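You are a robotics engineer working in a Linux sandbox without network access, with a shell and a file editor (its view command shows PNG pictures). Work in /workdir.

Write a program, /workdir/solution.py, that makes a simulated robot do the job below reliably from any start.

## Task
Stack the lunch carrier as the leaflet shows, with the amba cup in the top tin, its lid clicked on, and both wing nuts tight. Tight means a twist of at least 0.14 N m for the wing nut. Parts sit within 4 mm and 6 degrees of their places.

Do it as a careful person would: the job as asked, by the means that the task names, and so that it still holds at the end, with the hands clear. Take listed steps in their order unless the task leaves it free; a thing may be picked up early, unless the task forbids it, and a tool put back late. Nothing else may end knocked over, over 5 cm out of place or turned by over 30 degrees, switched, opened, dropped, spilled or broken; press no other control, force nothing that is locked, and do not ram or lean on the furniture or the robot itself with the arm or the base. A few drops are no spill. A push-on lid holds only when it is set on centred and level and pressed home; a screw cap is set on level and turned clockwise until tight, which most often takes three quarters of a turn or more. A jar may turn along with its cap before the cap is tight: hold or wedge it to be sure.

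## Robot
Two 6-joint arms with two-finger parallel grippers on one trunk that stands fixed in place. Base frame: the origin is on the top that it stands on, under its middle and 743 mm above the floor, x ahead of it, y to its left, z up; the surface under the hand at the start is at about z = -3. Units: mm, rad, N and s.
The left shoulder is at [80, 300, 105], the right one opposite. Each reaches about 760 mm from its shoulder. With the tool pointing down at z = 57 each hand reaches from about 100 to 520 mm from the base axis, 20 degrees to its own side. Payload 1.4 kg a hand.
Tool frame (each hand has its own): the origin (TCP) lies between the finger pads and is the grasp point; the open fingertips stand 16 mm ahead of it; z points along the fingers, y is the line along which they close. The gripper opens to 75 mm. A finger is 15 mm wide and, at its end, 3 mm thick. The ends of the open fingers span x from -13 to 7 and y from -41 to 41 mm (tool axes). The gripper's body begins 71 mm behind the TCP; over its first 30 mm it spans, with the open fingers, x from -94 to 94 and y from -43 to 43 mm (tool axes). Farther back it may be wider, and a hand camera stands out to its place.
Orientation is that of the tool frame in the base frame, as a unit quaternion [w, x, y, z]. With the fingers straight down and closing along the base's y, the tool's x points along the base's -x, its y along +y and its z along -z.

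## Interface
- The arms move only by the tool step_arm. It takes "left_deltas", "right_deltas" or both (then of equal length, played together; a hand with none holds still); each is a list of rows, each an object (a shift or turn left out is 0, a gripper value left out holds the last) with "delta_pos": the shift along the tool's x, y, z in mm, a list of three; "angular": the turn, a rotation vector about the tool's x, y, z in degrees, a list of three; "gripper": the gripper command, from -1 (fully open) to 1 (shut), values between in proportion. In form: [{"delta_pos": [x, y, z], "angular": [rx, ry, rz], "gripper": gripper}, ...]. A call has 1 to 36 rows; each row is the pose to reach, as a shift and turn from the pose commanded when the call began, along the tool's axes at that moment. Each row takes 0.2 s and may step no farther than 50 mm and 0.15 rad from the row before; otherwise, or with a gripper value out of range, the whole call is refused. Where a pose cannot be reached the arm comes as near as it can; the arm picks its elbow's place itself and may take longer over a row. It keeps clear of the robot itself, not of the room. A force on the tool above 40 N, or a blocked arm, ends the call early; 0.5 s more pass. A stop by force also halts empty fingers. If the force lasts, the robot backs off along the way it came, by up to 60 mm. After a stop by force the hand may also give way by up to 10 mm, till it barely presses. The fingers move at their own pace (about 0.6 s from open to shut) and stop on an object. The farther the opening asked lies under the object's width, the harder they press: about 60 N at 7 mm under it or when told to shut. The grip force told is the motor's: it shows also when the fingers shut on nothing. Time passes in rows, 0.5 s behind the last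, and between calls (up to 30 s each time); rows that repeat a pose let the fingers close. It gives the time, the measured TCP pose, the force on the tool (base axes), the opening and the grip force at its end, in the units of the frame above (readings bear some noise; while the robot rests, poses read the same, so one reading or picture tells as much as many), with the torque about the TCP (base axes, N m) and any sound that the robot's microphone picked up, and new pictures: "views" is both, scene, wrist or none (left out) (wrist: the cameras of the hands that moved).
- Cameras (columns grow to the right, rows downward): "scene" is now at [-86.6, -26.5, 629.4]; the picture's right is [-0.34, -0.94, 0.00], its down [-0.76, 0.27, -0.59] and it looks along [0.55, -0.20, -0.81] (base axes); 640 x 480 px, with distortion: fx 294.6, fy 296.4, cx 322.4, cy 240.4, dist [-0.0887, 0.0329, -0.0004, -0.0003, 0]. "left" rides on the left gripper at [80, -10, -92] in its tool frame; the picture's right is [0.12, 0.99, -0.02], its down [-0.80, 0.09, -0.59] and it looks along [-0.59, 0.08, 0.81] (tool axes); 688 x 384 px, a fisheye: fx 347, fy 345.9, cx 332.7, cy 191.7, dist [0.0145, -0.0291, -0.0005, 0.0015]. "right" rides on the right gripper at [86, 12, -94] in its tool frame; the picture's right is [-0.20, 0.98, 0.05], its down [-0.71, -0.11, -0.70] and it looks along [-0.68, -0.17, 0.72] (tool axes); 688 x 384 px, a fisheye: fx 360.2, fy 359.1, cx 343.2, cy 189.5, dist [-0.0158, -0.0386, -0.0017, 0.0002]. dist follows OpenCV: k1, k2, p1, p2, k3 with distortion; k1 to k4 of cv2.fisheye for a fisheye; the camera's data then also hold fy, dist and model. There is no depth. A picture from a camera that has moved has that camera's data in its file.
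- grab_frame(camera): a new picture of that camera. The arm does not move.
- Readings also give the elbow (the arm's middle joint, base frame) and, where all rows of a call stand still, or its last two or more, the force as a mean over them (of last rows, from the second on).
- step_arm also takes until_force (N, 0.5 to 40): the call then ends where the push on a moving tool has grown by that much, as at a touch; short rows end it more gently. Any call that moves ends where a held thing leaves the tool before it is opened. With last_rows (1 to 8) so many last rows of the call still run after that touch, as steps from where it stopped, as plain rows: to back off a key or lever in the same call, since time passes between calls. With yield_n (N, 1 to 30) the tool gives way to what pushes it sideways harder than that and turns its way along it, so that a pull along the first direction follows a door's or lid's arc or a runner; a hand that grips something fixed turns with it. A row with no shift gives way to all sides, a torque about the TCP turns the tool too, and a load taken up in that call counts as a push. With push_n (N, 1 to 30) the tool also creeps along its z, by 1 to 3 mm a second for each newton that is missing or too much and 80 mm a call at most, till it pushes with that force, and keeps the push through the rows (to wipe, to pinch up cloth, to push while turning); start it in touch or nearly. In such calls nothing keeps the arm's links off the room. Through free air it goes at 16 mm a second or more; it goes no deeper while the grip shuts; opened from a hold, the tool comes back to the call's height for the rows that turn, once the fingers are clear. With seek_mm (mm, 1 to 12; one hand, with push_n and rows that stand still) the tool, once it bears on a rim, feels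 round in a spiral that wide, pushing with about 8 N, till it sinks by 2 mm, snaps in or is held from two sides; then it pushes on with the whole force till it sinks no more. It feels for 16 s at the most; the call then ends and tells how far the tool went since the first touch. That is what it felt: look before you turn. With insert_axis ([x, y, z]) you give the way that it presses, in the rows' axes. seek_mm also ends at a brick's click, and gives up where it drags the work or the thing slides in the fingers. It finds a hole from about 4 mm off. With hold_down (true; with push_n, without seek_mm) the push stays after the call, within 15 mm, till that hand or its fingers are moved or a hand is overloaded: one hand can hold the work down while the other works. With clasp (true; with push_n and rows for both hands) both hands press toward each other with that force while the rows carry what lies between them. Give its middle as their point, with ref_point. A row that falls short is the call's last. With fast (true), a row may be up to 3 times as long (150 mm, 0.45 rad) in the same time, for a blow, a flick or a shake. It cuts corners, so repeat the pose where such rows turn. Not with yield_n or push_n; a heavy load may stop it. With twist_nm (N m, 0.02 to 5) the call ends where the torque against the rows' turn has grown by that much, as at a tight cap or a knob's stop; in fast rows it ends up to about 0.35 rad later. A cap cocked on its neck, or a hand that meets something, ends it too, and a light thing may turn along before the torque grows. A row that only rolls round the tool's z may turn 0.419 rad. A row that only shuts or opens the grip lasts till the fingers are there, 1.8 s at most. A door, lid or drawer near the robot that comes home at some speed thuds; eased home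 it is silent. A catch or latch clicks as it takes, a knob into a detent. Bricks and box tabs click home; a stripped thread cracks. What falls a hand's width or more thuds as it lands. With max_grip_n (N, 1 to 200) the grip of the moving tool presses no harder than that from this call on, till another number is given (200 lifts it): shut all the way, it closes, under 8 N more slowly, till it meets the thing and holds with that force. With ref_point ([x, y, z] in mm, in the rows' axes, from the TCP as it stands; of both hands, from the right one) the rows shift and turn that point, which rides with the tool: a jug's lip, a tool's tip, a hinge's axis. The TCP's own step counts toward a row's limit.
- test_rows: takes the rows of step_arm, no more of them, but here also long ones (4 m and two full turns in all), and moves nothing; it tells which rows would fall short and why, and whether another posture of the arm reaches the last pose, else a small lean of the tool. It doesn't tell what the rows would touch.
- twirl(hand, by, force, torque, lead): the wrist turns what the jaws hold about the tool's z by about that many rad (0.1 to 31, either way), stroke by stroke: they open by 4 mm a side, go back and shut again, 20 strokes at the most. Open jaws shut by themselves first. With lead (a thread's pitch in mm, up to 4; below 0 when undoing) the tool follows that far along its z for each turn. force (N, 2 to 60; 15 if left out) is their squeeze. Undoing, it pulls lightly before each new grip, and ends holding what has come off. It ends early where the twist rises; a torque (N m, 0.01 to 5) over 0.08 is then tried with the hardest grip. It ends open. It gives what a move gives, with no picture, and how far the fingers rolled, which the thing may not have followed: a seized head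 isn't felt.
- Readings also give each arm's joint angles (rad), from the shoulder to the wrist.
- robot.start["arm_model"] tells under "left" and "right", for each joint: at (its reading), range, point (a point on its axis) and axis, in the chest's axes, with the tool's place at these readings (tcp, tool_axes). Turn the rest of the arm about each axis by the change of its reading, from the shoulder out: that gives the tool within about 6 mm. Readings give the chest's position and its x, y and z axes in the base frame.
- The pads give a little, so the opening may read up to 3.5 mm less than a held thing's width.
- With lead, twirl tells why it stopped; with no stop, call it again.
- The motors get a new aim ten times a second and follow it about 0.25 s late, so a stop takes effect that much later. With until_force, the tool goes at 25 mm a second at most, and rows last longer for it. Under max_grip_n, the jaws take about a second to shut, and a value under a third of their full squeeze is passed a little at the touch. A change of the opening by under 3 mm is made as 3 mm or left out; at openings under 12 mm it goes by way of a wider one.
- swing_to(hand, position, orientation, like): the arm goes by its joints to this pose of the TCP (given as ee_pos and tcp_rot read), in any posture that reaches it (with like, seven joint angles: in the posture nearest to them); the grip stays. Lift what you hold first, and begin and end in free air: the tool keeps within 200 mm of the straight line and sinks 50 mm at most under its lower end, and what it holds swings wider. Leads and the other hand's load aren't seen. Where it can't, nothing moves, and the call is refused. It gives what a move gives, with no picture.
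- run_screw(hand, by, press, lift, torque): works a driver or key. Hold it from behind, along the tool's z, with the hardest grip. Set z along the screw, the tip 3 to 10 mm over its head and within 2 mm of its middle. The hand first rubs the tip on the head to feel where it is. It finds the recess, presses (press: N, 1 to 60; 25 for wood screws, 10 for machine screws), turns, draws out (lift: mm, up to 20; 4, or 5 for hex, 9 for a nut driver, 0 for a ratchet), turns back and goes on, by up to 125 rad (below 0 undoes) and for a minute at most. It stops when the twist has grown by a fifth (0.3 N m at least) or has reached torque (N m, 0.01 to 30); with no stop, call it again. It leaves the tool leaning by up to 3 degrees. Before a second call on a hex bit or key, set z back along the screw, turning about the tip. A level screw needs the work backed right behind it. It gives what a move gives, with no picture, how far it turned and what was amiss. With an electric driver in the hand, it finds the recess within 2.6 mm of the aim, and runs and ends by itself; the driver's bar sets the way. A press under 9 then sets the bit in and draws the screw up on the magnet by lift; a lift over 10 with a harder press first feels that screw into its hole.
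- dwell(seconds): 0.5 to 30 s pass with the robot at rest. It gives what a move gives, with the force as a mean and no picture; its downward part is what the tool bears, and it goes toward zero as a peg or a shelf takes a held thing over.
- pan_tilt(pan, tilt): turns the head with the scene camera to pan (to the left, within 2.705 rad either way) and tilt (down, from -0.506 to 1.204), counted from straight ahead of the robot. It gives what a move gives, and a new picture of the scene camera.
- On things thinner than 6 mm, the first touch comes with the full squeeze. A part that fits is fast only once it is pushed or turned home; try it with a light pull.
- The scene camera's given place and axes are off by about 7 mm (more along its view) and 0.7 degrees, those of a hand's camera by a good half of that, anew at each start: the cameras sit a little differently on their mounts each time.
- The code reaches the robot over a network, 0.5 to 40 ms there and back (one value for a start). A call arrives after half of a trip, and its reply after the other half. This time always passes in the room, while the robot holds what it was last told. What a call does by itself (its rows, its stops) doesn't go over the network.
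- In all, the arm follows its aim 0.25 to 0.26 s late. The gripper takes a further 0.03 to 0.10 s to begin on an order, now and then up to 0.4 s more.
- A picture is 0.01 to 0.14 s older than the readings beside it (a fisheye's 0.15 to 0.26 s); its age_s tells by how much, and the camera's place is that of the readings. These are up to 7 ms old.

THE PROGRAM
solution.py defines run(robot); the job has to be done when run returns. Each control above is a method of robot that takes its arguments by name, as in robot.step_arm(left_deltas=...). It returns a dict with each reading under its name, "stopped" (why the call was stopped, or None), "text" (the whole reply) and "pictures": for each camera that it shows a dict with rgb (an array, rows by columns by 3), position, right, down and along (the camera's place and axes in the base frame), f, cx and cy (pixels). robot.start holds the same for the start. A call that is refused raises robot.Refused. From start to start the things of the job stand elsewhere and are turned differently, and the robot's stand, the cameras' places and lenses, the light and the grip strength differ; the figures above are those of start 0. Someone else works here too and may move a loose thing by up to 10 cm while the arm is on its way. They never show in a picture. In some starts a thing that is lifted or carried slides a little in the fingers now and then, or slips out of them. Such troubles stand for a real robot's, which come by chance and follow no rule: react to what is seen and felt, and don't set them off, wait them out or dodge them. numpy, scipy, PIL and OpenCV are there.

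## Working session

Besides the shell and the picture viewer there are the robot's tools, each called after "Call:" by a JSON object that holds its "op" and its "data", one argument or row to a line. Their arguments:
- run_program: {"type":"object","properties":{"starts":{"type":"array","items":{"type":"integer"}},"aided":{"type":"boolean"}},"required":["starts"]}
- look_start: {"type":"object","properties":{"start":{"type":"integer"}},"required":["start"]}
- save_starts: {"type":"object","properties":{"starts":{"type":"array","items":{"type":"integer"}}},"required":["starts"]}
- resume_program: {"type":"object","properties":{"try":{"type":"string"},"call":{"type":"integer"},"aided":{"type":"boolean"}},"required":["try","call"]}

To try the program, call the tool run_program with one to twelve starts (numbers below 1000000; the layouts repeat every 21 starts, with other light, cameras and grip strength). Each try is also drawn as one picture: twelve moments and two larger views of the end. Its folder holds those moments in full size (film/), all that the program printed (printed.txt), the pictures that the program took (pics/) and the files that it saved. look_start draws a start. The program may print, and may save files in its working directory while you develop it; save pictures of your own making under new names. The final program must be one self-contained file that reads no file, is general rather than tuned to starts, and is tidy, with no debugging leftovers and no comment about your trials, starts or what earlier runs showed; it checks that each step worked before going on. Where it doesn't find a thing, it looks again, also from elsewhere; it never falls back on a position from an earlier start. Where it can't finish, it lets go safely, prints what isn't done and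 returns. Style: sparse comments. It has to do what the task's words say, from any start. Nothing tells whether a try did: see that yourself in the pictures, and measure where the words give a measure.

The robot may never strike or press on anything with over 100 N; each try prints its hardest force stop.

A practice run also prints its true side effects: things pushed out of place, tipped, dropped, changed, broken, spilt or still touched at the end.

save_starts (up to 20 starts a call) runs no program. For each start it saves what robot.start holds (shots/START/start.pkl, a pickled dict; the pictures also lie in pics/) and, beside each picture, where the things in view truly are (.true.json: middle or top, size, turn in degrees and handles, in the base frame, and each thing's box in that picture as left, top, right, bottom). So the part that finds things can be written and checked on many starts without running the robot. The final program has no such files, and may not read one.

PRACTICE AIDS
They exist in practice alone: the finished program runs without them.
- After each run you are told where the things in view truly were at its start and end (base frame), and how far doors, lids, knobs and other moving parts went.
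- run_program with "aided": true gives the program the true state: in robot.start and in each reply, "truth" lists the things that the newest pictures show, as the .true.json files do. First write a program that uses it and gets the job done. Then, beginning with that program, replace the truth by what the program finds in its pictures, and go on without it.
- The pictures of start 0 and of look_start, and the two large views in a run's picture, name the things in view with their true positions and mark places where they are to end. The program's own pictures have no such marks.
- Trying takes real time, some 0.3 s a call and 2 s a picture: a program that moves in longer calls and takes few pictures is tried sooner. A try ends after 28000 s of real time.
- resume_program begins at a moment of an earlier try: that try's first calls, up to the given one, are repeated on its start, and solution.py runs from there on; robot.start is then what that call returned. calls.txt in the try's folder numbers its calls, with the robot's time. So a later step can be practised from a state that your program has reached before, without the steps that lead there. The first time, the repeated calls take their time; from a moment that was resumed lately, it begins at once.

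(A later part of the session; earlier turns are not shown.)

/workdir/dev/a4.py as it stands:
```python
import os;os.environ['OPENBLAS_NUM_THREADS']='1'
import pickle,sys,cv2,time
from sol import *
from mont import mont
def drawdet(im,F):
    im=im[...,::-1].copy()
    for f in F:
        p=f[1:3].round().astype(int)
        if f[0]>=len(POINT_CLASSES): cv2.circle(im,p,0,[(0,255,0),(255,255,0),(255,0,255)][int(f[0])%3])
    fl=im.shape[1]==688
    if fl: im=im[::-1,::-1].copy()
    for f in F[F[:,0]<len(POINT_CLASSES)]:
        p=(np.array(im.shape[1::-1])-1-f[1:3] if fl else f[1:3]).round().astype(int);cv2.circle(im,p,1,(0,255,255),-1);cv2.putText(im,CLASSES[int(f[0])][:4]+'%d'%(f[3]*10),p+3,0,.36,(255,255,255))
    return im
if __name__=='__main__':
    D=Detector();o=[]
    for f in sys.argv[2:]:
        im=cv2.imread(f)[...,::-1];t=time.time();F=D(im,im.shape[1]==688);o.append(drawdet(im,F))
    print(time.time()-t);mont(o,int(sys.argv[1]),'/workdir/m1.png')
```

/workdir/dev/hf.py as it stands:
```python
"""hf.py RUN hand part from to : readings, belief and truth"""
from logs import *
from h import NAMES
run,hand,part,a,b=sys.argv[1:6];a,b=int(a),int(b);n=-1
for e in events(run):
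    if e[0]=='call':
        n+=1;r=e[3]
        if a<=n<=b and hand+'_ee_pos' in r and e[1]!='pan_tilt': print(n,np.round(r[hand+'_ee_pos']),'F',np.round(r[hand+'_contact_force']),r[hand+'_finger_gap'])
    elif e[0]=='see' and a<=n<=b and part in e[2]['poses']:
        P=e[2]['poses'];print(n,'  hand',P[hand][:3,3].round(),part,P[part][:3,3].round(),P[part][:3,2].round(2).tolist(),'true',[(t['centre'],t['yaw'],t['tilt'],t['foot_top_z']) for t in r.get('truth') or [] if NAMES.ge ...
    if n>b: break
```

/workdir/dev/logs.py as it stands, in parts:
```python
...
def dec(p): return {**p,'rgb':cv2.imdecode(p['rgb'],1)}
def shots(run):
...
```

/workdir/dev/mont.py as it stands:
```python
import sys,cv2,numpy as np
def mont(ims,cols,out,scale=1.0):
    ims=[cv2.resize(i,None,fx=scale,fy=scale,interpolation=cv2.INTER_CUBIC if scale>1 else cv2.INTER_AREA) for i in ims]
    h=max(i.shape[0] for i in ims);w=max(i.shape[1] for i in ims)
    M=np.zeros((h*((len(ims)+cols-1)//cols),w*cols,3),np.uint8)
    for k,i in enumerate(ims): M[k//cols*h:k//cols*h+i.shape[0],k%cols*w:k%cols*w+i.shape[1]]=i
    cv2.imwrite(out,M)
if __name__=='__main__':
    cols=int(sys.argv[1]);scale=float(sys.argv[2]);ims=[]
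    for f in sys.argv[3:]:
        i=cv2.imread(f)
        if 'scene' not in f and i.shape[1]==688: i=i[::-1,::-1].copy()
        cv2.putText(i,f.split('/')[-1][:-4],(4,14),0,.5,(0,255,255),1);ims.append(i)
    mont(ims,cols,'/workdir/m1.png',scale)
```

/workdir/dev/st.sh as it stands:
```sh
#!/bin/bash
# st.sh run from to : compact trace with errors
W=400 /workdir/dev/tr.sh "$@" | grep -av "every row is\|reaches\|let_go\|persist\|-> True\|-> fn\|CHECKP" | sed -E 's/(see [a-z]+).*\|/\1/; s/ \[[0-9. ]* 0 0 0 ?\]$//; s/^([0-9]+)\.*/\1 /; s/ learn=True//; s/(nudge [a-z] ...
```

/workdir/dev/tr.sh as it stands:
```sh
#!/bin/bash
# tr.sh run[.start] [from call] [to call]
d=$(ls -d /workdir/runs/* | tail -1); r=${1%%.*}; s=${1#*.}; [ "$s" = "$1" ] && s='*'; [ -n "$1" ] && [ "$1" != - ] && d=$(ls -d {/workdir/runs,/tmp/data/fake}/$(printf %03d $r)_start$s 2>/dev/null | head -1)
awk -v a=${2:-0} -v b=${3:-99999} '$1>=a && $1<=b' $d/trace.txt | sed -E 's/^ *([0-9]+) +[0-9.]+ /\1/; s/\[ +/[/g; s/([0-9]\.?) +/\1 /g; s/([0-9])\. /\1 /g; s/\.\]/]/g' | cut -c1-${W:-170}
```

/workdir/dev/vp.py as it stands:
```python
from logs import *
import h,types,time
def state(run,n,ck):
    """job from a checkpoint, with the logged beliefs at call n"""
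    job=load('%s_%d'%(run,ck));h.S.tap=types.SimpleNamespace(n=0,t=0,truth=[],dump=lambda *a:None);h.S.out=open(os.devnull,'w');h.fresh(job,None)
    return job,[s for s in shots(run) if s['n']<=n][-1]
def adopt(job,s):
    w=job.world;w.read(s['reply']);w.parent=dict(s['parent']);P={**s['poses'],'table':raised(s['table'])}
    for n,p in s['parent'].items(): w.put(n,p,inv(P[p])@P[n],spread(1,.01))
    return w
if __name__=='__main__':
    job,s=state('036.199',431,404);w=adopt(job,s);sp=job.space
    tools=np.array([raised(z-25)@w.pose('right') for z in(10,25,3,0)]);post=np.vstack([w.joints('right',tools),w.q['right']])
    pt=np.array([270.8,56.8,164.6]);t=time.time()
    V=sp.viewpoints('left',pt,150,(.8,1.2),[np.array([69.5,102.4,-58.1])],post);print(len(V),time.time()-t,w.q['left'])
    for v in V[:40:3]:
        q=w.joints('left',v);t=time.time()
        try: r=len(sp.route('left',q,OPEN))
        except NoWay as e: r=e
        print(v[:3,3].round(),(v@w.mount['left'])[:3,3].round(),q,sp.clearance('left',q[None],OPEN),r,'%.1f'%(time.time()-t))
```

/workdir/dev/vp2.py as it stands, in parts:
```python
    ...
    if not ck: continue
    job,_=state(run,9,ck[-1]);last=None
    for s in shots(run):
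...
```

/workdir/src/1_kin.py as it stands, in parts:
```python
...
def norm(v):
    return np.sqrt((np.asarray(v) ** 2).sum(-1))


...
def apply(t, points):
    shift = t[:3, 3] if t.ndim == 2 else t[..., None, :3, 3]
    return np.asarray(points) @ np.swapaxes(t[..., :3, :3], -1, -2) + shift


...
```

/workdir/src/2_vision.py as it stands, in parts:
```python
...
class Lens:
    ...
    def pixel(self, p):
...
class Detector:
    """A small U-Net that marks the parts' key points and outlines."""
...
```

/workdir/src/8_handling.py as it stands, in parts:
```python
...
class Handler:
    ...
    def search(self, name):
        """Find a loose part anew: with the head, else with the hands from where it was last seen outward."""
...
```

```bash
cd /workdir/dev; sed -i 's/job,_=state(run,9,ck\[-1\]);last=None/job,_=state(run,9,ck[-1]);last=None;job.space.board=None/' vp2.py; python3 vp2.py
```

```text
295
dist 154.94:1.5(59) 218.39:1.0(59) 233.58:0.9(59) 246.70:0.7(59) 264.84:0.5(29) 277.40:0.5(30)
elev -0.11:0.6(59) 0.05:0.8(59) 0.15:1.0(59) 0.26:1.2(59) 0.43:1.1(29) 0.57:1.1(30)
az 0.00:0.7(59) 0.26:1.0(59) 0.39:1.0(59) 0.53:0.7(59) 0.84:1.1(29) 1.06:1.5(30)
partner 0.00:1.2(120) 0.01:0.8(90) 0.30:0.9(59) 0.60:0.6(14) 0.90:0.2(10) 1.20:0.0(2)
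parts 0.00:0.9(204) 0.01:1.4(23) 0.30:1.0(20) 0.60:0.9(19) 0.90:0.5(17) 1.20:0.6(12)
own 0.00:1.0(227) 0.01:1.0(22) 0.30:1.3(16) 0.60:0.6(18) 0.90:0.4(11) 1.20:0.0(1)
```

```bash
cd /workdir/dev; cat build.py; tail -1 ../train_e.log; ls -la ../nets; cat > vp3.py <<'EOF'
from logs import *
from mont import mont
D=Detector();o=[];tot=[]
C=[CLASSES.index(c) for c in('nut','hub','wing','tip')];col=[(0,0,255),(255,0,255),(0,255,255),(0,255,0)]
for run in sys.argv[1:]:
    last=None
    for s in shots(run):
        if s['cam']=='scene': continue
        h=OTHER[s['cam']];n=next((n for n in NUTS if s['parent'].get(n)==h),None)
        if not n or s['poses'][n][2,3]<180: continue
        eye=s['camera'][:3,3]
        if last is not None and norm(eye-last)<8 or norm(eye-s['poses'][n][:3,3])>420: continue
        last=eye;p=dec(s['pic']);L=Lens(p);F=D(p['rgb'],True);c=L.pixel(apply(inv(s['camera'])@s['poses'][n],0*UP))
        im=cv2.resize(cv2.getRectSubPix(p['rgb'][...,::-1].copy(),(100,100),tuple(map(float,c))),None,fx=2,fy=2,interpolation=cv2.INTER_CUBIC);im=(255*(im/255)**.75).astype(np.uint8);t=0
        for f in F:
            if f[0] in C and norm(f[1:3]-c)<50: cv2.circle(im,tuple(((f[1:3]-c)*2+99.5).round().astype(int).tolist()),int(f[3]*5),col[C.index(f[0])],1);t+=f[3]
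        im=im[::-1,::-1].copy();cv2.putText(im,'%s %d %.1f'%(run[4:],s['n'],s['seen'][n]),(2,12),0,.4,(0,255,255));o.append(im);tot.append(t)
print(len(o),np.mean(tot));mont(o[:35],7,'/workdir/m1.png')
EOF
cp sol.py /tmp/data/backup/sol_2058.py; python3 vp3.py 036.209 036.207 036.198 036.201 036.202 036.190
```

```text
"""build.py NET LEVELS -> dev/sol.py (all modules + weights)"""
import sys,glob,lzma,base64,os,numpy as np
sys.path.insert(0,'/workdir/dev')
def blob(name,levels):
    from train import quantise,views
    flat=np.load('/workdir/nets/%s.npy'%name);W=views(flat);b=b''
    for nm,(q,st) in quantise(flat,levels).items(): b+=np.array(q.shape,'<u2').tobytes()+st.astype('<f2').tobytes()+W[nm][-1].astype('<f2').tobytes()+q.astype(np.int8).tobytes()
    t=base64.b85encode(lzma.compress(b,filters=[dict(id=lzma.FILTER_LZMA2,preset=9,lc=0,lp=0,pb=0)])).decode()
    open('/workdir/dev/weights.txt','w').write('\n'.join(t[i:i+120] for i in range(0,len(t),120)))
if len(sys.argv)>2: blob(sys.argv[1],float(sys.argv[2]))
s='\n'.join(open(f).read() for f in sorted(glob.glob('/workdir/src/*.py')))+'\n# The detector\'s layers: rounded weights, packed with lzma and written in base 85\nWEIGHTS = """\n'+open('/workdir/dev/weights.txt').read()+'\n"""\n'
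open('/workdir/dev/sol.py','w').write(s);print(len(s))
0.50 step 28782 heat 0.569 curve 0.311 pt 2.00 cv 0.86
total 14352
drwxr-xr-x  2 agent agent    4096 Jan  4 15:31 .
drwxr-xr-x 10 agent agent    4096 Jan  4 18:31 ..
-rw-r--r--  1 agent agent 1333616 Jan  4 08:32 a.npy
-rw-r--r--  1 agent agent 1333616 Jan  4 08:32 a_raw.npy
-rw-r--r--  1 agent agent 1333616 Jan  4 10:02 b.npy
-rw-r--r--  1 agent agent 1333616 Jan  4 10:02 b_raw.npy
-rw-r--r--  1 agent agent 1333616 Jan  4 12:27 c.npy
-rw-r--r--  1 agent agent 1333616 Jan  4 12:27 c_raw.npy
-rw-r--r--  1 agent agent 1333616 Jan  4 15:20 d.npy
-rw-r--r--  1 agent agent 1333616 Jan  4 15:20 d_raw.npy
-rw-r--r--  1 agent agent 1333616 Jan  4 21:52 e.npy
-rw-r--r--  1 agent agent 1333616 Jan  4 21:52 e_ema.npy
-rw-r--r--  1 agent agent 1333616 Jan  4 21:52 e_raw.npy
84 1.376232606669267
```

View /workdir/m1.png

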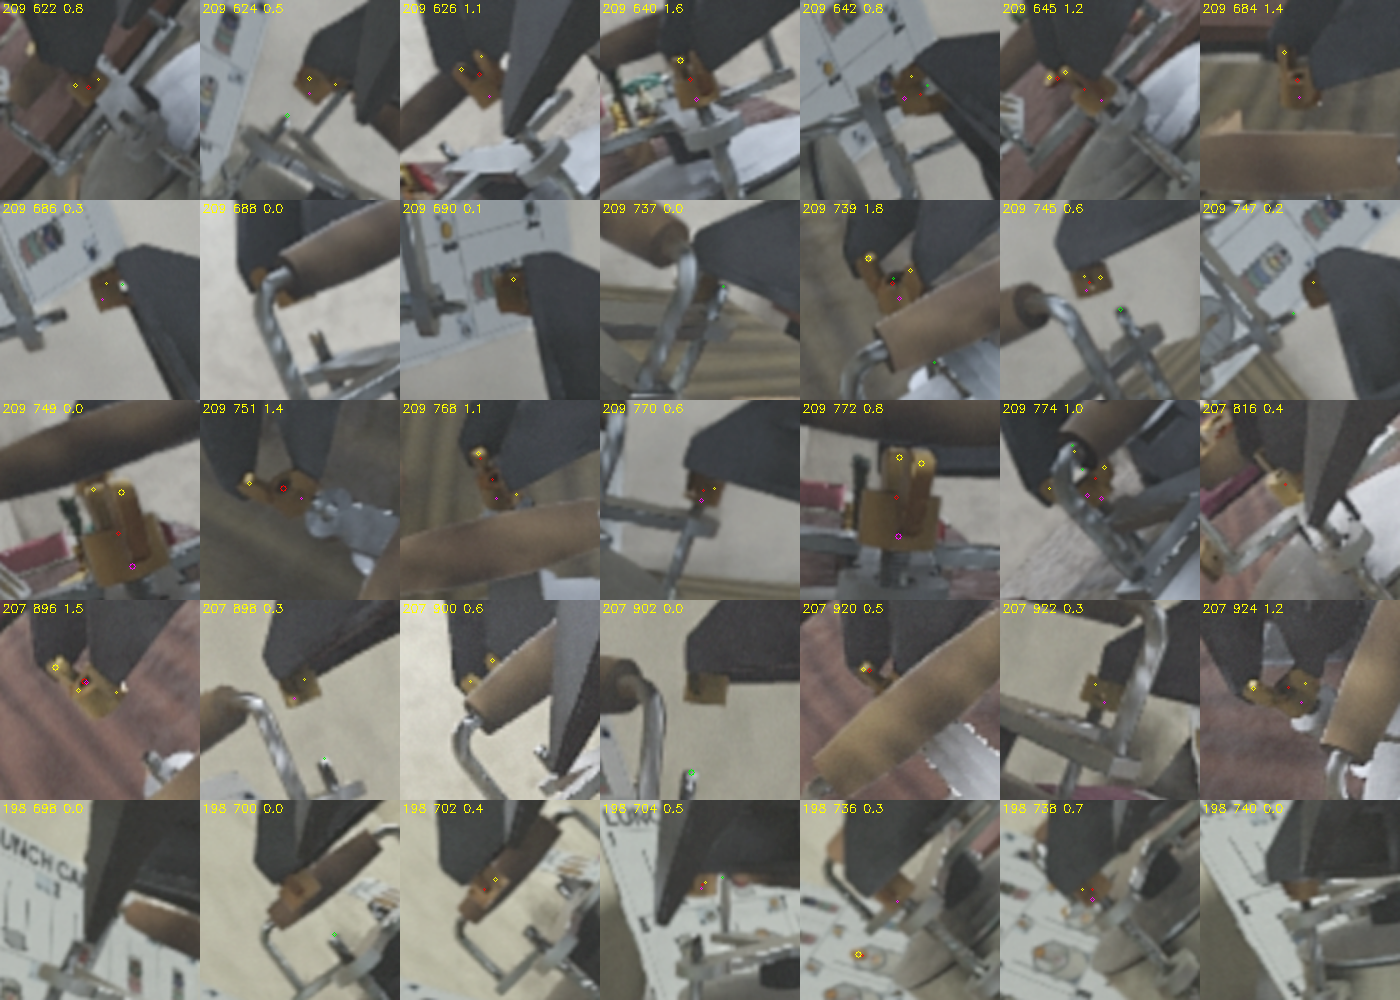

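```bash
cd /workdir/dev; ls weights*; python3 build.py e_ema 12; cp weights.txt weights_e3.txt; python3 vp3.py 036.209 036.207 036.198 036.201 036.202 036.190; grep -n "" train.py | sed -n '1,400p' | grep -n -i -A32 "class Data\|def sample\|def batch\|def crop" | cut -d: -f2- | cut -c1-220 | head -90
```

```text
weights.txt
weights_c.txt
weights_e1.txt
weights_e2.txt
409982
84 1.6932188343434107
```

```bash
cd /workdir/dev; cat label.py | cut -c1-240; cat go_train.sh; ls /tmp/data/real | wc -l; du -sh /tmp/data/real
```

```text
"""label.py RUN... -> /tmp/data/real"""
from snap import *
from replay import Cache
import geo,phases
def statics(Z):
    o={}
    for s in Z:
        for t in s['truth'] or []:
            if t['name'] in('peg block','lunch carrier leaflet'): o[NAMES[t['name']]]=t
        s['static']=dict(o)
def make(sh,found):
    s=refit(sh,found);cam=sh['cam'];lens=s.lens[cam];lens.fish=lens.fisheye;lens.f=lens.focal;C=s.camera(cam);TH=[];names=[]
    for n in s.parent:
        if n!='block': TH.append(geo.Thing(n,geo.build(n.split()[-1]),s.pose(n),s.scale))
    for h in SIDE:
        q=read_joints(h,sh['reply']);TH+=[geo.Thing(h,geo.hand_model(s.gap[h],MOUNT[h],h==cam),s.pose(h)),geo.Thing('arm',geo.arm_model(h,q),np.eye(4))]
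    for n,t in sh['static'].items():
        T=pose(t['centre'],rot(2,np.radians(t['yaw'])));a,b,c=np.array(t['size'])/2
        if n=='block': TH.append(geo.Thing(n,([geo.box((-a,-b,-c),(a,b,c),'x')],[('block',[k*.8*a,0,0],[[k*x*a,0,0] for x in(.95,.76,.58)],24) for k in(1,-1)],[]),T))
        else: TH.append(geo.Thing(n,([geo.Hull([[x,y+d,z] for x in(-a,a) for y,z in((0,0),(1.18*c,2*c)) for d in(0,3)],'x')],[],[('board',np.linspace([-a,-.3,.5],[a,-.3,.5],100),3)]),T@pose((0,-b,-c))))
    owner,label,place,outline=s.model();pix,jac,zoom,ahead=s.project(cam,owner,place,s.x);sig=np.sqrt(((jac@s.cov)*jac).sum((1,2)))
    K,Cv=geo.labels(TH,lens,C,tuple(lens.size[::-1]));ins=ahead&(pix>0).all(1)&(pix<lens.size).all(1)
    q={n:np.median(sig[ins&(owner==n)]/np.maximum(zoom[ins&(owner==n)],1)) for n in set(owner[ins].tolist())}
    sure={n:q[n]<1.3 and(n in s.listed or s.seen.get(n,0)>1 or n==cam) for n in q}
    for k in K:
        if CLASSES[int(k[0])]=='block':
            if cam!='scene' and s.score<3: k[3]=.25
            continue
        m=np.nonzero((label==k[0])&(outline<0))[0];i=m[norm(pix[m]-k[1:3]).argmin()]
        if k[3]>.1 and not(sure.get(owner[i]) and sig[i]<2*max(zoom[i],1)): k[3]=.25;k[4]=max(k[4],3*sig[i]+8)
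    for c in range(5):
        m=Cv[:,0]==c;j=np.nonzero((label==21+c)&ahead)[0]
        if m.any() and len(j):
            ok=np.array([sure.get(o,False) for o in owner[j[cKDTree(pix[j]).query(Cv[m,1:3])[1]]]]);Cv[m,3]*=ok|(np.arange(m.sum())%2==0)
    if cam!='scene': m=Cv[:,0]==5;Cv[m,3]*=np.arange(m.sum())%2
    s.q=q;s.sure=sure;vis=[n for n in q if n in PARTS and n!='block']
    listed=[NAMES[t['name']] for t in sh['truth'] if NAMES.get(t['name']) in PARTS and t['name']!='peg block']
    s.good=max([t['tilt'] for t in sh['truth'] if t['name']=='carrier frame']+[0])<15 and len(listed)<=len(s.listed-{'block'}) and (s.score>1.5 or not vis) and 'board' in sh['static']
    return K,Cv,s
def prepare(run,until=1e9):
    global MOUNT
    Z=shots(run)
    if int(run.split('.')[0])>=30:
        from replay import replay
        for sh,(n,job,e,seen) in zip(Z+[None],replay(run,until,oracle=1)):
            w=job.world;assert n==sh['n'];sh['own']=dict(sh);sh.update(camera=w.camera(sh['cam']),poses={k:w.pose(k) for k in [*w.parent,*SIDE]},parent=dict(w.parent),scale=w.scale,table=w.table)
    statics(Z);r=next(events(run))[3];MOUNT={h:inv(fk(h,read_joints(h,r)))@camera_pose(r['pictures'][h]) for h in SIDE};return Z,Cache(run)
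def draw(im,K,Cv,z=1):
    im=cv2.resize((255*(im/255)**.75).astype(np.uint8),None,fx=z,fy=z,interpolation=cv2.INTER_CUBIC);P=lambda u:(((u+.5)*z-.5)*16).astype(int)
    for c in Cv[Cv[:,3]>0][::2]: cv2.circle(im,P(c[1:3]),6,(0,255,0),-1,cv2.LINE_AA,4)
    for k in K[K[:,3]>.1]: cv2.circle(im,P(k[1:3]),28,(255,0,0) if k[3]>.35 else (0,0,255),1,cv2.LINE_AA,4)
    return im
DIR=os.environ.get('DIR','real')
if __name__=='__main__':
  for run in sys.argv[1:]:
    Z,D=prepare(run);last={};n=bad=0;tag=os.path.basename(path(run))[:-4].replace('_start','.')
    for f in glob.glob('/tmp/data/%s/%s_*'%(DIR,tag)): os.remove(f)
    for sh in Z:
        cam=sh['cam'];V=inv(sh['camera']);key=np.concatenate([apply(V@sh['poses'].get(k,np.eye(4)),np.eye(3)*(12 if k in NUTS else 40)).ravel() for k in PARTS])
        old=last.setdefault(cam,[])
        if old and np.abs(np.array(old)-key).max(1).min()<(60 if cam=='scene' else 9): continue
        try: K,Cv,s=make(sh,D.get(sh['n'],cam,sh['pic']))
        except Exception as e: bad+=1;continue
        if not s.good: bad+=1;continue
        old.append(key);f='/tmp/data/%s/%s_%d'%(DIR,tag,sh['n']);np.save(f+'.npy',dec(sh['pic'])['rgb']);pickle.dump((K,Cv),open(f+'.lab','wb'));n+=1
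    D.save();phases.update(tag);print(run,len(Z),'kept',n,'bad',bad,flush=True)
#!/bin/bash
cd /workdir/dev; WD=${WD:-.3} OW=${OW:-2} EVERY=${EVERY:-600} nohup nice -n 10 python3 train.py "$@" > /workdir/train_$1.log 2>&1 &
38062
15G	/tmp/data/real
```

```bash
cd /workdir/dev; cat phases.py | cut -c1-260; grep -n "^def \|^class \|^import\|^from" train.py; ls *.py | tr '\n' ' '
```

```text
"""phase of each labelled picture -> /tmp/data/phases.pkl"""
import re,glob,pickle,os,sys
F='/tmp/data/phases.pkl'
def update(tag):
    P=pickle.load(open(F,'rb')) if os.path.exists(F) else {};st=[]
    for l in open('/workdir/runs/%s/trace.txt'%tag.replace('.','_start'),errors='ignore'):
        m=re.match(r' *(\d+) +\S+ (\.*)(\w+) ?(.*)',l)
        if not m: continue
        st=st[:len(m[2])]+[m[3]+' '+m[4][:10]]
        if m[3]=='see':
            s='|'.join(st);small=re.search(r'(insert|pick|search|drag) (nut|second|cap)',s)
            P['%s_%s'%(tag,m[1])]='scene' if 'see scene' in s else ('nutinsert' if small else 'insert') if 'insert' in s else 'nutpick' if small else 'pick' if 'pick' in s else 'tighten' if 'stroke' in s else 'other'
    pickle.dump(P,open(F+'~','wb'));os.rename(F+'~',F)
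if __name__=='__main__':
    import collections
    files=[os.path.basename(f)[:-4] for f in glob.glob('/tmp/data/real/*.lab')]
    for tag in {f.split('_')[0] for f in files}:
        try: update(tag)
        except OSError as e: print(e)
    P=pickle.load(open(F,'rb'));print(collections.Counter(P.get(f) for f in files))
1:import os;os.environ['OPENBLAS_NUM_THREADS']='1'
2:import sys,glob,pickle,time,cv2,multiprocessing as mp
3:from net import *
4:from scipy.spatial import cKDTree
13:def targets(K,C):
30:class Feed:
64:def ns(g):
69:def quantise(flat,levels):
75:def work(i,arrs,name,secs,lr0,real,t0,levels):
a2.py a3.py a4.py a5.py a6.py a7.py a8.py allmoves.py armfit.py armfit2.py armfit3.py att.py bias.py build.py cam.py capv.py crop.py cupoff.py devlib.py diag.py done.py e1.py e10.py e11.py e2.py e3.py e4.py e5.py e6.py e7.py e8.py e9.py ed.py edges.py eng.py ent.py evalnet.py exp_close.py exp_collect.py exp_fric.py fake.py feel.py gauge.py geo.py geocheck.py guide.py h.py hand_view.py hf.py jumps.py kin.py label.py lag.py leaf.py logs.py lv.py mech.py mont.py moved.py net.py paint.py path.py pfit.py phases.py picks.py plot.py rel.py rele.py replay.py sfm.py slips.py snap.py sol.py surv.py synth.py tell.py train.py unpack.py v.py view.py viewgeo.py vp.py vp2.py vp3.py why.py zoom.py 
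```

```bash
cd /workdir/dev; sed -n 5,130p train.py | cut -c1-330; tail -30 ../train_e.log | awk 'NR%4==0'
```

```text
cv2.setNumThreads(1)
WD=float(os.environ.get("WD",.2));EVERY=float(os.environ.get("EVERY",240))
MH=int(os.environ.get('MH',1));OW=float(os.environ.get('OW',1))
BN=int(os.environ.get('BN',0));HL=float(os.environ.get('HL',1));MB=8 if BN else 4
N=192;n=N//4;CELL=np.stack(np.meshgrid(np.arange(n),np.arange(n)),-1).reshape(-1,2)*4+1.5
PW=np.array([1.5,1.5,1.5,1.5,1.5,2,1,1.5,2,2,1,1,2,2,2,2.5,1.5,2.5,.25,.5,.3])
PHASE=dict(insert=2,nutinsert=4,nutpick=3,pick=1.5,scene=1.5,tighten=.7,other=1.3)
FOCUS=dict(insert=[4,5,9],nutinsert=[5,15,16,17],nutpick=[13,15,16,17],scene=[13,15])
def targets(K,C):
    t=np.zeros((n*n,NO),F4);w=np.ones((n*n,NO),F4);w[:,NP:]=.3;O=[np.zeros((0,5))]
    K=K[(K[:,3]>.1)&(K[:,1:3]>-25).all(1)&(K[:,1:3]<N+25).all(1)]
    for c in np.unique(K[:,0]).astype(int):
        k=K[K[:,0]==c];sg=np.clip(.12*k[:,4],2.2,7);v=k[:,None,1:3]-CELL;d=np.sqrt((v*v).sum(-1));pos=(k[:,3]>.35)&(k[:,1:3]>-1).all(1)&(k[:,1:3]<N).all(1)
        if (~pos).any(): w[(d[~pos]<np.where(k[:,3]==.25,np.maximum(k[:,4],8),2.6*sg)[~pos,None]).any(0),c]=0
        if pos.any():
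            v,d,sg=v[pos],d[pos],sg[pos];i=d.argmin(0);a=np.arange(n*n);dd=d[i,a];s=sg[i];t[:,c]=np.exp(-np.maximum(dd-1.2,0)**2/2/s**2);m=dd<2.5*s;w[m,c]=(2.2/s[m])**1.3
            j=np.nonzero(dd<np.maximum(4.2,1.2*s))[0];O.append(np.c_[j,np.full(len(j),c),v[i[j],j],1.6/np.maximum(np.bincount(i[j])[i[j]],3)])
    if len(C)>1:
        ins=((C[:,1:3]>-40)&(C[:,1:3]<N+40)).all(1);j=np.nonzero((C[:-1,4]>0)&(C[:-1,0]==C[1:,0])&(ins[:-1]|ins[1:])&(C[:-1,3]+C[1:,3]>0))[0]
        for c in np.unique(C[j,0]).astype(int):
            i=j[C[j,0]==c];a=C[i,1:3];e=C[i+1,1:3]-a;L=np.linalg.norm(e,axis=1)+1e-6;m=np.minimum(L//2+1,40).astype(int);r=np.repeat(np.arange(len(i)),m)
            P=a[r]+e[r]*((np.arange(len(r))-np.repeat(np.cumsum(m)-m,m)+.5)/m[r])[:,None];d,q=cKDTree(P).query(CELL,distance_upper_bound=7);x=np.nonzero(d<7)[0];q=q[x];u=(e/L[:,None])[r[q]]
            v=P[q]-CELL[x];al=(v*u).sum(1);v-=u*np.clip(al,-1.2,1.2)[:,None];d=np.linalg.norm(v,axis=1);good=(C[i,3]+C[i+1,3]==2)[r[q]]
            t[x,NP+c]=np.exp(-np.maximum(d-1,0)**2/2/1.9**2);w[x[~good],NP+c]=0;g=good&(d<3.3);O.append(np.c_[x[g],np.full(g.sum(),NP+c),v[g],np.full(g.sum(),.05)])
    return t,w,np.concatenate(O)
class Feed:
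    def __init__(s,seed,real):
        s.rng=np.random.default_rng(seed);s.real=real;s.buf=[];s.t=0;z=s.rng.normal(size=(600,600,3)).astype(F4);s.noise=[]
        for b in(.01,.5,.8,1.2):
            for mono in(0,.6,1.5):
                x=cv2.GaussianBlur(z+mono*z[::-1,::-1,:1],(0,0),b);s.noise.append(x/x.std())
    def fill(s):
        rng=s.rng;U=rng.uniform
        if time.time()>s.t: s.files=[glob.glob('/tmp/data/%s/*.lab'%d) for d in('syn','real')];s.t=time.time()+240;P=pickle.load(open('/tmp/data/phases.pkl','rb'));s.ph=[P.get(f[15:-4],'other') for f in s.files[1]];s.cum=np.cumsum([PHASE[p] for p in s.ph])
        real=rng.random()<s.real;i=np.searchsorted(s.cum,U(0,s.cum[-1])) if real else rng.integers(len(s.files[0]));f=s.files[int(real)][i];pw=PW.copy()
        if real: pw[FOCUS.get(s.ph[i],[])]*=2.5
        try: K,C=pickle.load(open(f,'rb'));im=np.load(f[:-3]+'npy')
        except Exception: return
        H,W=im.shape[:2];mean=im[::4,::4].mean();vis=K[(K[:,3]>.35)&(K[:,1:3]>0).all(1)&(K[:,1:3]<[W,H]).all(1)]
        for _ in range(3):
            if len(vis) and rng.random()<.85: p=pw[vis[:,0].astype(int)]*np.clip(vis[:,4]/8,.6,2);c=vis[rng.choice(len(vis),p=p/p.sum()),1:3]+U(-75,75,2)
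            else: c=U(0,1,2)*[W,H]
            c=np.clip(c,70,[W-70,H-70]);z=np.exp(U(-.25,.25));a=(np.pi if W==688 else 0)+(rng.normal()*.2 if rng.random()<.75 or W==640 else U(0,6.3))
            A=z*np.array([[np.cos(a),-np.sin(a)],[np.sin(a),np.cos(a)]])*[rng.choice([-1,1]),1]
            if rng.random()<.3: A=np.diag([rng.choice([-1.,1]),-1 if W==688 else 1]);z=1
            b=(N-1)/2-A@c
            if z==1: b=b.round()
            x=cv2.warpAffine(im,np.c_[A,b],(N,N),flags=cv2.INTER_CUBIC).astype(F4);q=.5 if real else 1
            sat=U(1-.4*q,1.2);x=cv2.transform(x/F4(mean),((sat*np.eye(3)+(1-sat)/3+rng.normal(size=(3,3))*.015)*np.exp(rng.normal(size=(3,1))*.045)).astype(F4))
            x=cv2.pow(np.maximum(x,0),float(np.exp(rng.normal()*.16*q)));x*=cv2.resize(np.exp(rng.normal(size=(5,5))*U(0,.14*q)).astype(F4),(N,N),interpolation=cv2.INTER_CUBIC)[...,None]
            m=mean*np.exp(rng.normal()*.2*q);hz=U(0,.12*q);x=(x*F4(1-hz)+F4(hz))*F4(m)
            if not real or rng.random()<.4: x=cv2.GaussianBlur(x,(0,0),U(.25,1.2*q+.1))
            if not real or rng.random()<.5: i,j=rng.integers(400,size=2);x+=s.noise[rng.integers(12)][i:i+N,j:j+N]*F4(U(.6,2.3)**2*q)
            if rng.random()<.5*q: x+=(x-cv2.GaussianBlur(x,(0,0),U(.8,1.8)))*F4(U(0,1))
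            x=np.clip(x,0,255).astype(np.uint8);k=K.copy();k[:,1:3]=K[:,1:3]@A.T+b;k[:,4]*=z;cc=C.copy();cc[:,1:3]=C[:,1:3]@A.T+b
            s.buf.append((x,m*np.exp(rng.normal()*.08),k,cc))
    def get(s):
        while len(s.buf)<200: s.fill()
        x,m,k,c=s.buf.pop(s.rng.integers(len(s.buf)));return (2*np.sqrt(x.astype(F4)/F4(m+5))-2,*targets(k,c))
def ns(g):
    x=g/(np.linalg.norm(g)+1e-9);tr=x.shape[0]>x.shape[1]
    if tr: x=x.T
    for _ in range(5): a=x@x.T;x=3.4445*x+(-4.775*a+2.0315*a@a)@x
    return x.T if tr else x
def quantise(flat,levels):
    """-> integer codes and one step per column"""
    out={}
    for nm,w in views(flat).items():
        st=(np.sqrt((w[:-1]**2).mean(0))/(levels*(1 if w.size>9000 else 4))+1e-5).astype(np.float16);out[nm]=(np.clip(np.round(w[:-1]/st),-127,127),st)
    return out
def work(i,arrs,name,secs,lr0,real,t0,levels):
    flat,mom,var=[np.frombuffer(a,F4) for a in arrs];loc=flat.copy();net=Net(loc,BN);feed=Feed([i,int(t0)],real);g=np.zeros(SIZE,F4);D=views(g);W=views(flat);M=views(mom);V=views(var);acc=np.zeros(8);step=0;last=time.time();gn=None;ema=flat.copy()
    while (x:=(time.time()-t0)/secs)<1:
        loc[:]=flat;g[:]=0;B=4 if x<.6 else 7
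        if levels:
            for nm,(q,st) in quantise(loc,levels).items(): net.W[nm][:-1]=q*st
        for _ in range(B*4//MB):
            im,t,w,O=zip(*[feed.get() for _ in range(MB)]);o=net.forward(np.stack(im));t=np.concatenate(t);w=np.concatenate(w);O=np.concatenate([a+[k*n*n,0,0,0,0] for k,a in enumerate(O)])
            p=1/(1+np.exp(-np.clip(o,-20,20)));e=p-t;dh=w*e*(np.abs(e)+.08)*F4(2.5);cell,cls=O[:,0].astype(int),O[:,1].astype(int);y=net.offsets(cell,cls)
            er=y[:,:2]*3-O[:,2:4];r=np.sqrt((er*er).sum(1)+.02);b=np.exp(np.clip(y[:,2],-3,3));ww=O[:,4]/np.clip(b,.35,3)**.5
            do=np.c_[ww[:,None]*er/r[:,None]*1.5,O[:,4]*np.clip(1-r/b,-4,1)*.4];net.backward(dh,cell,cls,(OW*do).astype(F4),D);pt=cls<NP;l=w*e*e
            acc+=[l[:,:NP].sum(),(w*t*t)[:,:NP].sum(),l[:,NP:].sum(),(w*t*t)[:,NP:].sum(),(r*O[:,4])[pt].sum(),O[pt,4].sum(),r[~pt].sum(),(~pt).sum()]
        step+=1;g/=B;nr=np.linalg.norm(g);gn=nr if gn is None else .97*gn+.03*min(nr,3*gn);g*=min(1,1.5*gn/nr)/gn;lr=lr0*min(1,step/100,(1-x)/.7+.01);mom*=.93;mom+=.07*g;var*=.99;var+=.01*g*g
        for nm,w in W.items():
            ad=M[nm]/(np.sqrt(V[nm]/(1-.99**(2*step)))+1e-8)
            if MH or nm not in('heat','off'): ad[:-1]=ns(.93*M[nm][:-1]+.07*D[nm][:-1])*(.2*max(w.shape)**.5)
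            w[:-1]*=1-lr*(WD if nm not in("heat","off","h") else WD/5);ad[-1]*=2 if BN else .5;ad*=HL if nm in('heat','off','h') else 1;w-=F4(lr)*ad
        if i==0: ema+=(flat-ema)/min(step,700)
        if i==0 and time.time()>last+EVERY: last=time.time();np.save('/workdir/nets/'+name+'_ema',ema);print('%.2f step %d heat %.3f curve %.3f pt %.2f cv %.2f'%(x,step,*(acc[::2]/acc[1::2])),flush=True);acc[:]=0;np.save('/workdir/nets/'+name+'_raw',flat);np.save('/workdir/nets/'+name,net.folded() if BN else flat)
    if i==0: np.save('/workdir/nets/'+name+'_raw',flat);np.save('/workdir/nets/'+name,net.folded() if BN else flat)
if __name__=='__main__':
    name,start,secs,lr,real,procs=sys.argv[1:7];levels=float(sys.argv[7]) if len(sys.argv)>7 else 0
    arrs=[mp.RawArray('f',SIZE) for _ in range(3)];flat=np.frombuffer(arrs[0],F4)
    if start=='-': init(flat)
    else: flat[:]=np.load('/workdir/nets/%s.npy'%start)
    P=[mp.Process(target=work,args=(i,arrs,name,float(secs),float(lr),float(real),time.time(),levels)) for i in range(int(procs))]
    [p.start() for p in P];[p.join() for p in P]
0.17 step 8871 heat 0.608 curve 0.328 pt 2.08 cv 0.88
0.22 step 13766 heat 0.606 curve 0.332 pt 2.07 cv 0.89
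0.27 step 15335 heat 0.599 curve 0.332 pt 2.08 cv 0.89
0.32 step 18667 heat 0.606 curve 0.335 pt 2.07 cv 0.89
0.37 step 22544 heat 0.594 curve 0.321 pt 2.06 cv 0.88
0.42 step 26027 heat 0.581 curve 0.320 pt 2.04 cv 0.88
0.47 step 27661 heat 0.556 curve 0.314 pt 2.00 cv 0.87
```

```bash
cd /workdir/dev; ./st.sh 36.200 762 807 | tr ';' '\n' | grep -a nudge | cut -d' ' -f4-6 | tr '\n' ' '; echo; python3 hf.py 036.200 right nut 770 800 | awk 'NR%3==1' | cut -c1-200; for a in "190 79 86" "198 242 249" "199 55 66" "203 48 62" "207 132 138" "204 463 468"; do echo "== $a"; W=75 ./st.sh 36.$a | sed 's/ frame\[[^]]*\];/;/g' | cut -c1-900; done
```

```text
[-0.7 1.3 -3.7 [-0.9 0.4 2.5 [-0.1 -0.1 2.5 [-0.6 0.4 3.1 [0 -0 3.1 [-0.1 0.1 3.3 [-0.2 0 3.4 [-0.6 -0.1 3.5 [-0.6 -0 3.5 [-0.6 -0.1 3.5 [-0.6 -0.1 3.5 [-1.5 -0.6 4.2 [-2.2 -0.9 4.5 [-3.6 -1.7 4.6 [-4.4 -1.9 4.3 
770   hand [ 330. -118.  214.] nut [ 336. -107.  206.] [0.04, 0.03, 1.0] true [([338.0, -107.0, 214.0], 150.0, 8, [204.0, 224.0]), ([269.0, -429.0, -2.0], 46.0, 90, [-9.0, 4.0])]
773   hand [ 331. -118.  214.] nut [ 336. -108.  205.] [0.03, 0.04, 1.0] true [([339.0, -107.0, 213.0], 150.0, 8, [203.0, 223.0]), ([269.0, -429.0, -2.0], 46.0, 90, [-9.0, 4.0])]
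776   hand [ 330. -118.  214.] nut [ 336. -108.  205.] [0.04, 0.04, 1.0] true [([338.0, -107.0, 213.0], 150.0, 8, [204.0, 223.0]), ([269.0, -429.0, -2.0], 46.0, 90, [-9.0, 4.0])]
779   hand [ 330. -118.  214.] nut [ 336. -108.  205.] [0.05, 0.05, 1.0] true [([339.0, -107.0, 213.0], 150.0, 8, [204.0, 223.0]), ([269.0, -429.0, -2.0], 46.0, 90, [-9.0, 4.0])]
782   hand [ 331. -117.  213.] nut [ 336. -108.  205.] [0.05, 0.06, 1.0] true [([339.0, -107.0, 213.0], 150.0, 8, [204.0, 223.0]), ([269.0, -429.0, -2.0], 46.0, 90, [-9.0, 4.0])]
785   hand [ 331. -117.  213.] nut [ 336. -107.  204.] [0.05, 0.05, 1.0] true [([339.0, -106.0, 213.0], 150.0, 8, [203.0, 223.0]), ([269.0, -429.0, -2.0], 46.0, 90, [-9.0, 4.0])]
788   hand [ 331. -117.  213.] nut [ 336. -108.  204.] [0.05, 0.06, 1.0] true [([339.0, -106.0, 213.0], 150.0, 8, [203.0, 223.0]), ([269.0, -429.0, -2.0], 46.0, 90, [-9.0, 4.0])]
791   hand [ 331. -117.  213.] nut [ 336. -108.  204.] [0.05, 0.06, 1.0] true [([339.0, -106.0, 213.0], 150.0, 8, [203.0, 223.0]), ([269.0, -429.0, -2.0], 46.0, 90, [-9.0, 4.0])]
794   hand [ 331. -117.  213.] nut [ 336. -108.  204.] [0.04, 0.07, 1.0] true [([339.0, -106.0, 213.0], 150.0, 8, [203.0, 223.0]), ([269.0, -429.0, -2.0], 46.0, 90, [-9.0, 4.0])]
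797   hand [ 332. -117.  212.] nut [ 337. -107.  204.] [0.09, 0.04, 1.0] true [([341.0, -106.0, 213.0], 150.0, 8, [202.0, 223.0]), ([269.0, -429.0, -2.0], 46.0, 90, [-9.0, 4.0])]
800   hand [ 333. -117.  212.] nut [ 338. -107.  203.] [0.1, 0.03, 0.99] true [([341.0, -106.0, 213.0], 150.0, 8, [202.0, 223.0]), ([269.0, -429.0, -2.0], 46.0, 90, [-9.0, 4.0])]
== 190 79 86
80 see R frame[-0.4 -1.4 -1.1 -0.9] red[96 -7 -1.6 0.2];80 nudge R [2 1.5 2 -0 -0 -0 ];82 see R frame[-0.5 -1.4 -1.1 -0.9] red[96.2 -5.7 -1.5 0.3];82 nudge R [1 3.3 0.8 0 0 -0 ];83 jaws R 0 max_grip_n=200;84  -> 0;84 jaws R 24.9;85  -> 25;85 TROUBLE the fingers missed the red;85 recover;85 travel R T[250 -480 230]/137 rest=1;86 sweep;86 gaze -1.15 0.95;
== 198 242 249
243 see L frame[0.4 -0.9 0.6 -0.7] blue[-0.9 14.6 1 -3.7];243 nudge L [-0.4 2.4 -10.1 0 -0 0 ];245 see L frame[0.4 -0.9 0.6 -0.7] blue[-1.1 14.3 1 -3.6];245 nudge L [-0.8 2 -10.1 0 -0 0 ];246 jaws L 0 max_grip_n=200;247  -> 0;247 jaws L 24.9;248  -> 25.1;248 TROUBLE the fingers missed the blue;248 recover;248 travel L T[250 480 230]/-137 rest=1;249 sweep;249 gaze -1.15 0.95;
== 199 55 66
55 see L;55 slide L T[268 -3 119]/-177 mm=4;56 face [273 56.3 -1.3];56 gaze 0.128 1.04;57 see scene;58 see L;58 leave frame L;58 release frame L table;59 jaws L 35.3;60  -> 35;60 withdraw L [-0.9 -0 0.5];60 slide L T[234 -5 145]/-175;62 see L;62 face [269.7 54.9 -4.6];62 gaze 0.127 1.05;63 see scene;63 TROUBLE the frame is not to be seen;63 recover;63 travel L T[250 480 230]/-137 rest=1;64 sweep;64 gaze -1.15 0.95;65 see scene;65 gaze -0.4 0.95;66 see scene;66 gaze 0.4 0.95;
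== 203 48 62
48 face [259.8 140.4 32.9];48 gaze 0.328 1.03;49 see scene;50 see R;50 lower frame R T[314 60 -5]/89;50 best_turn frame R T[314 60 -5]/89 A(2, 4, 4) (0,25);50  -> T[0 0 0]/180;50 travel R T[312 -3 101]/163;51 face [315.4 58.2 24.5];51 gaze 0.0856 0.972;52 see scene;53 see R;53 slide R T[313 -3 83]/162 mm=10;54 face [313.8 60.7 8.7];54 gaze 0.135 0.994;55 see scene;56 see R;56 slide R T[309 -1 58]/158 mm=4;57 face [317.1 59.4 12.4];57 gaze 0.122 0.985;58 see scene;59 see R;59  -> False;59 withdraw R [0 0 1];59 slide R T[310 -2 118]/158;60 TROUBLE the frame does not come down on the table;60 recover;60 put_aside frame R;60 free_places frame [315.4 58.3] 300;60  -> A(300, 4, 4);60 lower frame R T[303 91 -6]/-74;60 best_turn frame R T[303 91 -6]/-74 A(2, 4, 4) (0,25);60  -> T[0 0 0]/0;60 travel R T[312 32 81]/171;61 face [310.7 87.7 21.3];61 gaze 0.196 0.982;62 see scene;
== 207 132 138
132 jaws R 35.7;133  -> 35.4;133 withdraw R [-0.9 -0.2 0.5];133 slide R T[238 116 108]/-164;135 see R;135 face [273.2 57.7 -1.5];135 gaze 0.132 1.04;136 see scene;136 TROUBLE the frame is not to be seen;136 recover;136 travel R T[250 -480 230]/137 rest=1;137 sweep;137 gaze -1.15 0.95;138 see scene;138 gaze -0.4 0.95;
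== 204 463 468
463 see scene frame[-1 -1.4 -1.1 1.3] lid[0 -0.5 0.5 0 ];463 stack lid;463 take lid {};463 pick lid L T[-3 -5 32]/-120;463 travel R T[250 -480 230]/137 rest=1;465 travel L T[448 238 62]/-129 42.5;467 JUMP lid [541.7 231.2];467 see L frame[-1 -1.3 -1.1 1.3] lid[2.9 4.6 -0.4 0 ];467 TROUBLE the lid lies otherwise than expected;467 recover;467 travel L T[250 480 230]/-137 rest=1;468 sweep;468 gaze -1.15 0.95;
```

```bash
cd /workdir/dev; python3 - <<'EOF'
import re,glob,numpy as np,collections
R=collections.defaultdict(list)
for f in sorted(glob.glob('/workdir/runs/03[2346]*/trace.txt')):
    name=None;L=[]
    for l in open(f,errors='ignore'):
        m=re.match(r' *(\d+) +\S+ \.*pick (second nut|\w+) (\w+)',l)
        if m: name=m[2];L=[];R[name[-3:] if name not in('red','green','blue','cream') else 'tin'].append((f[14:-10].replace('_start','.')+'@'+m[1],L))
        if name and re.search('see (left|right)',l):
            s=re.search(name[:5]+r':(\S+)',l);e=re.search(name+r'\[(.*?)\]',l)
            L.append((float(s[1]) if s else 0,np.linalg.norm(np.array(e[1].split(),float)[:3]).round() if e else -1))
        if 'jaws' in l or 'TROUBLE' in l: name=None
for k,v in R.items():
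    v=[x for x in v if x[1]];print(k,len(v),'first',np.percentile([L[0][0] for _,L in v if 0<=L[0][1]<9],(0,2,5,10,50)).round(1),'min',np.percentile([min(a for a,_ in L[:3]) for _,L in v if 0<=L[0][1]<9],(0,2,5,10,50)).round(1))
    for t,L in v:
        if max(b for a,b in L)>=10 or min(b for a,b in L)<0: print('  ',t,*['%.1f/%d'%x for x in L])
EOF
python3 view.py 036.190 2 md 65 70 74 80; cp ../m1.png ../m2.png;  python3 view.py 036.198 2 md 229 233 237 243
```

```text
ame 29 first [2.  2.1 2.2 2.3 2.6] min [2.  2.  2.  2.  2.3]
tin 133 first [2.  2.3 2.5 2.6 2.8] min [2.  2.1 2.3 2.5 2.7]
   032.102@51 2.0/-1 2.0/-1 2.0/-1 2.0/-1 2.0/-1 2.0/-1 2.0/-1
   032.89@132 1.1/101 0.9/100 0.9/101 1.2/101
   034.105@39 2.0/-1 2.0/-1 2.0/-1 2.0/-1 2.6/-1
   034.107@64 2.7/11 2.5/11 2.4/12 2.3/12 2.3/12 2.2/12 2.0/13
   034.115@141 0.6/40 0.5/37 0.5/36 0.7/33 1.0/32 1.1/31
   034.121@97 0.4/93
   034.125@134 0.4/82
   036.190@66 0.7/95 0.7/94 0.7/96 1.0/96 1.0/96 1.0/96 1.2/96
   036.193@65 2.6/240 2.6/240 2.6/241 2.6/241
   036.193@138 0.0/329
   036.198@229 3.2/3 3.2/2 3.1/3 2.7/15 2.7/15 2.8/15 2.8/14
   036.203@80 2.7/-1 2.6/-1 2.6/-1 2.6/-1 2.5/-1
cup 34 first [2.3 2.3 2.3 2.3 2.7] min [0.  1.2 2.1 2.3 2.6]
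   036.193@672 0.0/76
   036.193@701 0.0/62
cap 27 first [2.5 2.6 2.7 2.7 2.8] min [2.4 2.5 2.5 2.6 2.7]
lid 29 first [2.4 2.5 2.5 2.5 2.7] min [2.  2.2 2.3 2.4 2.5]
   034.107@577 0.0/97
   034.121@32 2.4/-1 2.5/-1 2.4/-1 2.4/-1 2.3/-1 2.3/-1
dle 31 first [1.  1.2 1.4 1.6 2. ] min [1.  1.  1.  1.2 1.8]
nut 107 first [0.  0.9 1.4 1.6 3. ] min [0.  0.1 1.  1.2 2.8]
   032.102@440 0.0/-1
   032.102@455 1.8/-1 1.0/-1 0.6/-1 0.8/-1 1.1/-1
   032.102@476 0.0/-1
   032.102@491 0.0/-1
   032.102@506 0.5/-1
   032.102@521 1.2/-1 0.7/-1 0.8/-1 0.5/-1 0.5/-1 0.6/-1
   032.102@544 1.1/-1 1.1/-1 1.0/-1 0.0/-1 0.8/-1 0.6/-1
   032.102@567 1.7/-1 1.3/-1 1.3/-1 1.0/-1 1.5/-1 1.4/-1 1.3/-1
   032.102@808 1.5/11
   032.102@819 0.0/389
   032.102@834 0.0/387
   032.91@28 3.1/-1 3.3/-1 3.1/-1 3.2/-1 3.1/-1
   032.92@543 1.1/-1 0.8/-1 0.9/-1 0.8/-1 0.8/-1 0.7/-1 0.8/-1
   032.92@586 0.7/-1 0.4/-1 0.9/-1 1.2/-1 1.1/-1
   033.113@75 1.9/-1 2.0/-1 2.4/-1 2.1/-1 2.0/-1 1.7/-1
   033.119@75 2.0/-1 2.1/-1 2.4/-1 2.0/-1
   033.124@79 2.0/-1 2.2/-1 2.5/-1 2.2/-1 2.4/-1
   033.134@99 2.2/-1 2.0/-1 2.2/-1 2.5/-1 1.7/-1 2.1/-1 1.7/-1
   033.140@75 2.1/-1 2.5/-1 2.6/-1 2.5/-1 2.4/-1
   033.145@79 2.0/-1 2.0/-1 2.5/-1 2.0/-1 2.2/-1 1.9/-1 2.0/-1
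   033.155@75 1.8/-1 1.7/-1 1.8/-1 1.4/-1 1.8/-1 1.8/-1 1.7/-1
   033.161@75 2.4/-1 2.6/-1 2.4/-1 2.2/-1
   033.166@79 1.3/-1 1.9/-1 2.0/-1 1.9/-1
   034.123@636 2.4/4 2.0/4 0.0/83 0.0/83 0.0/83 0.0/83 0.0/83
   034.123@1048 0.0/731
   034.123@1087 0.0/682
   034.123@1118 0.0/682
   034.123@1138 0.0/682
   034.123@1153 0.0/-1
   034.123@1168 0.0/-1
   034.123@1183 0.0/-1
   034.123@1203 0.0/683
   034.187@428 0.9/-1 1.3/-1 1.1/-1 1.2/-1 1.3/-1 1.3/-1 1.2/-1
   036.195@72 3.1/-1 2.3/-1 2.0/-1 2.4/-1 2.4/-1 2.0/-1
   036.203@462 2.1/-1 2.3/-1 2.4/-1 2.4/-1 2.2/-1 2.4/-1 2.3/-1
```

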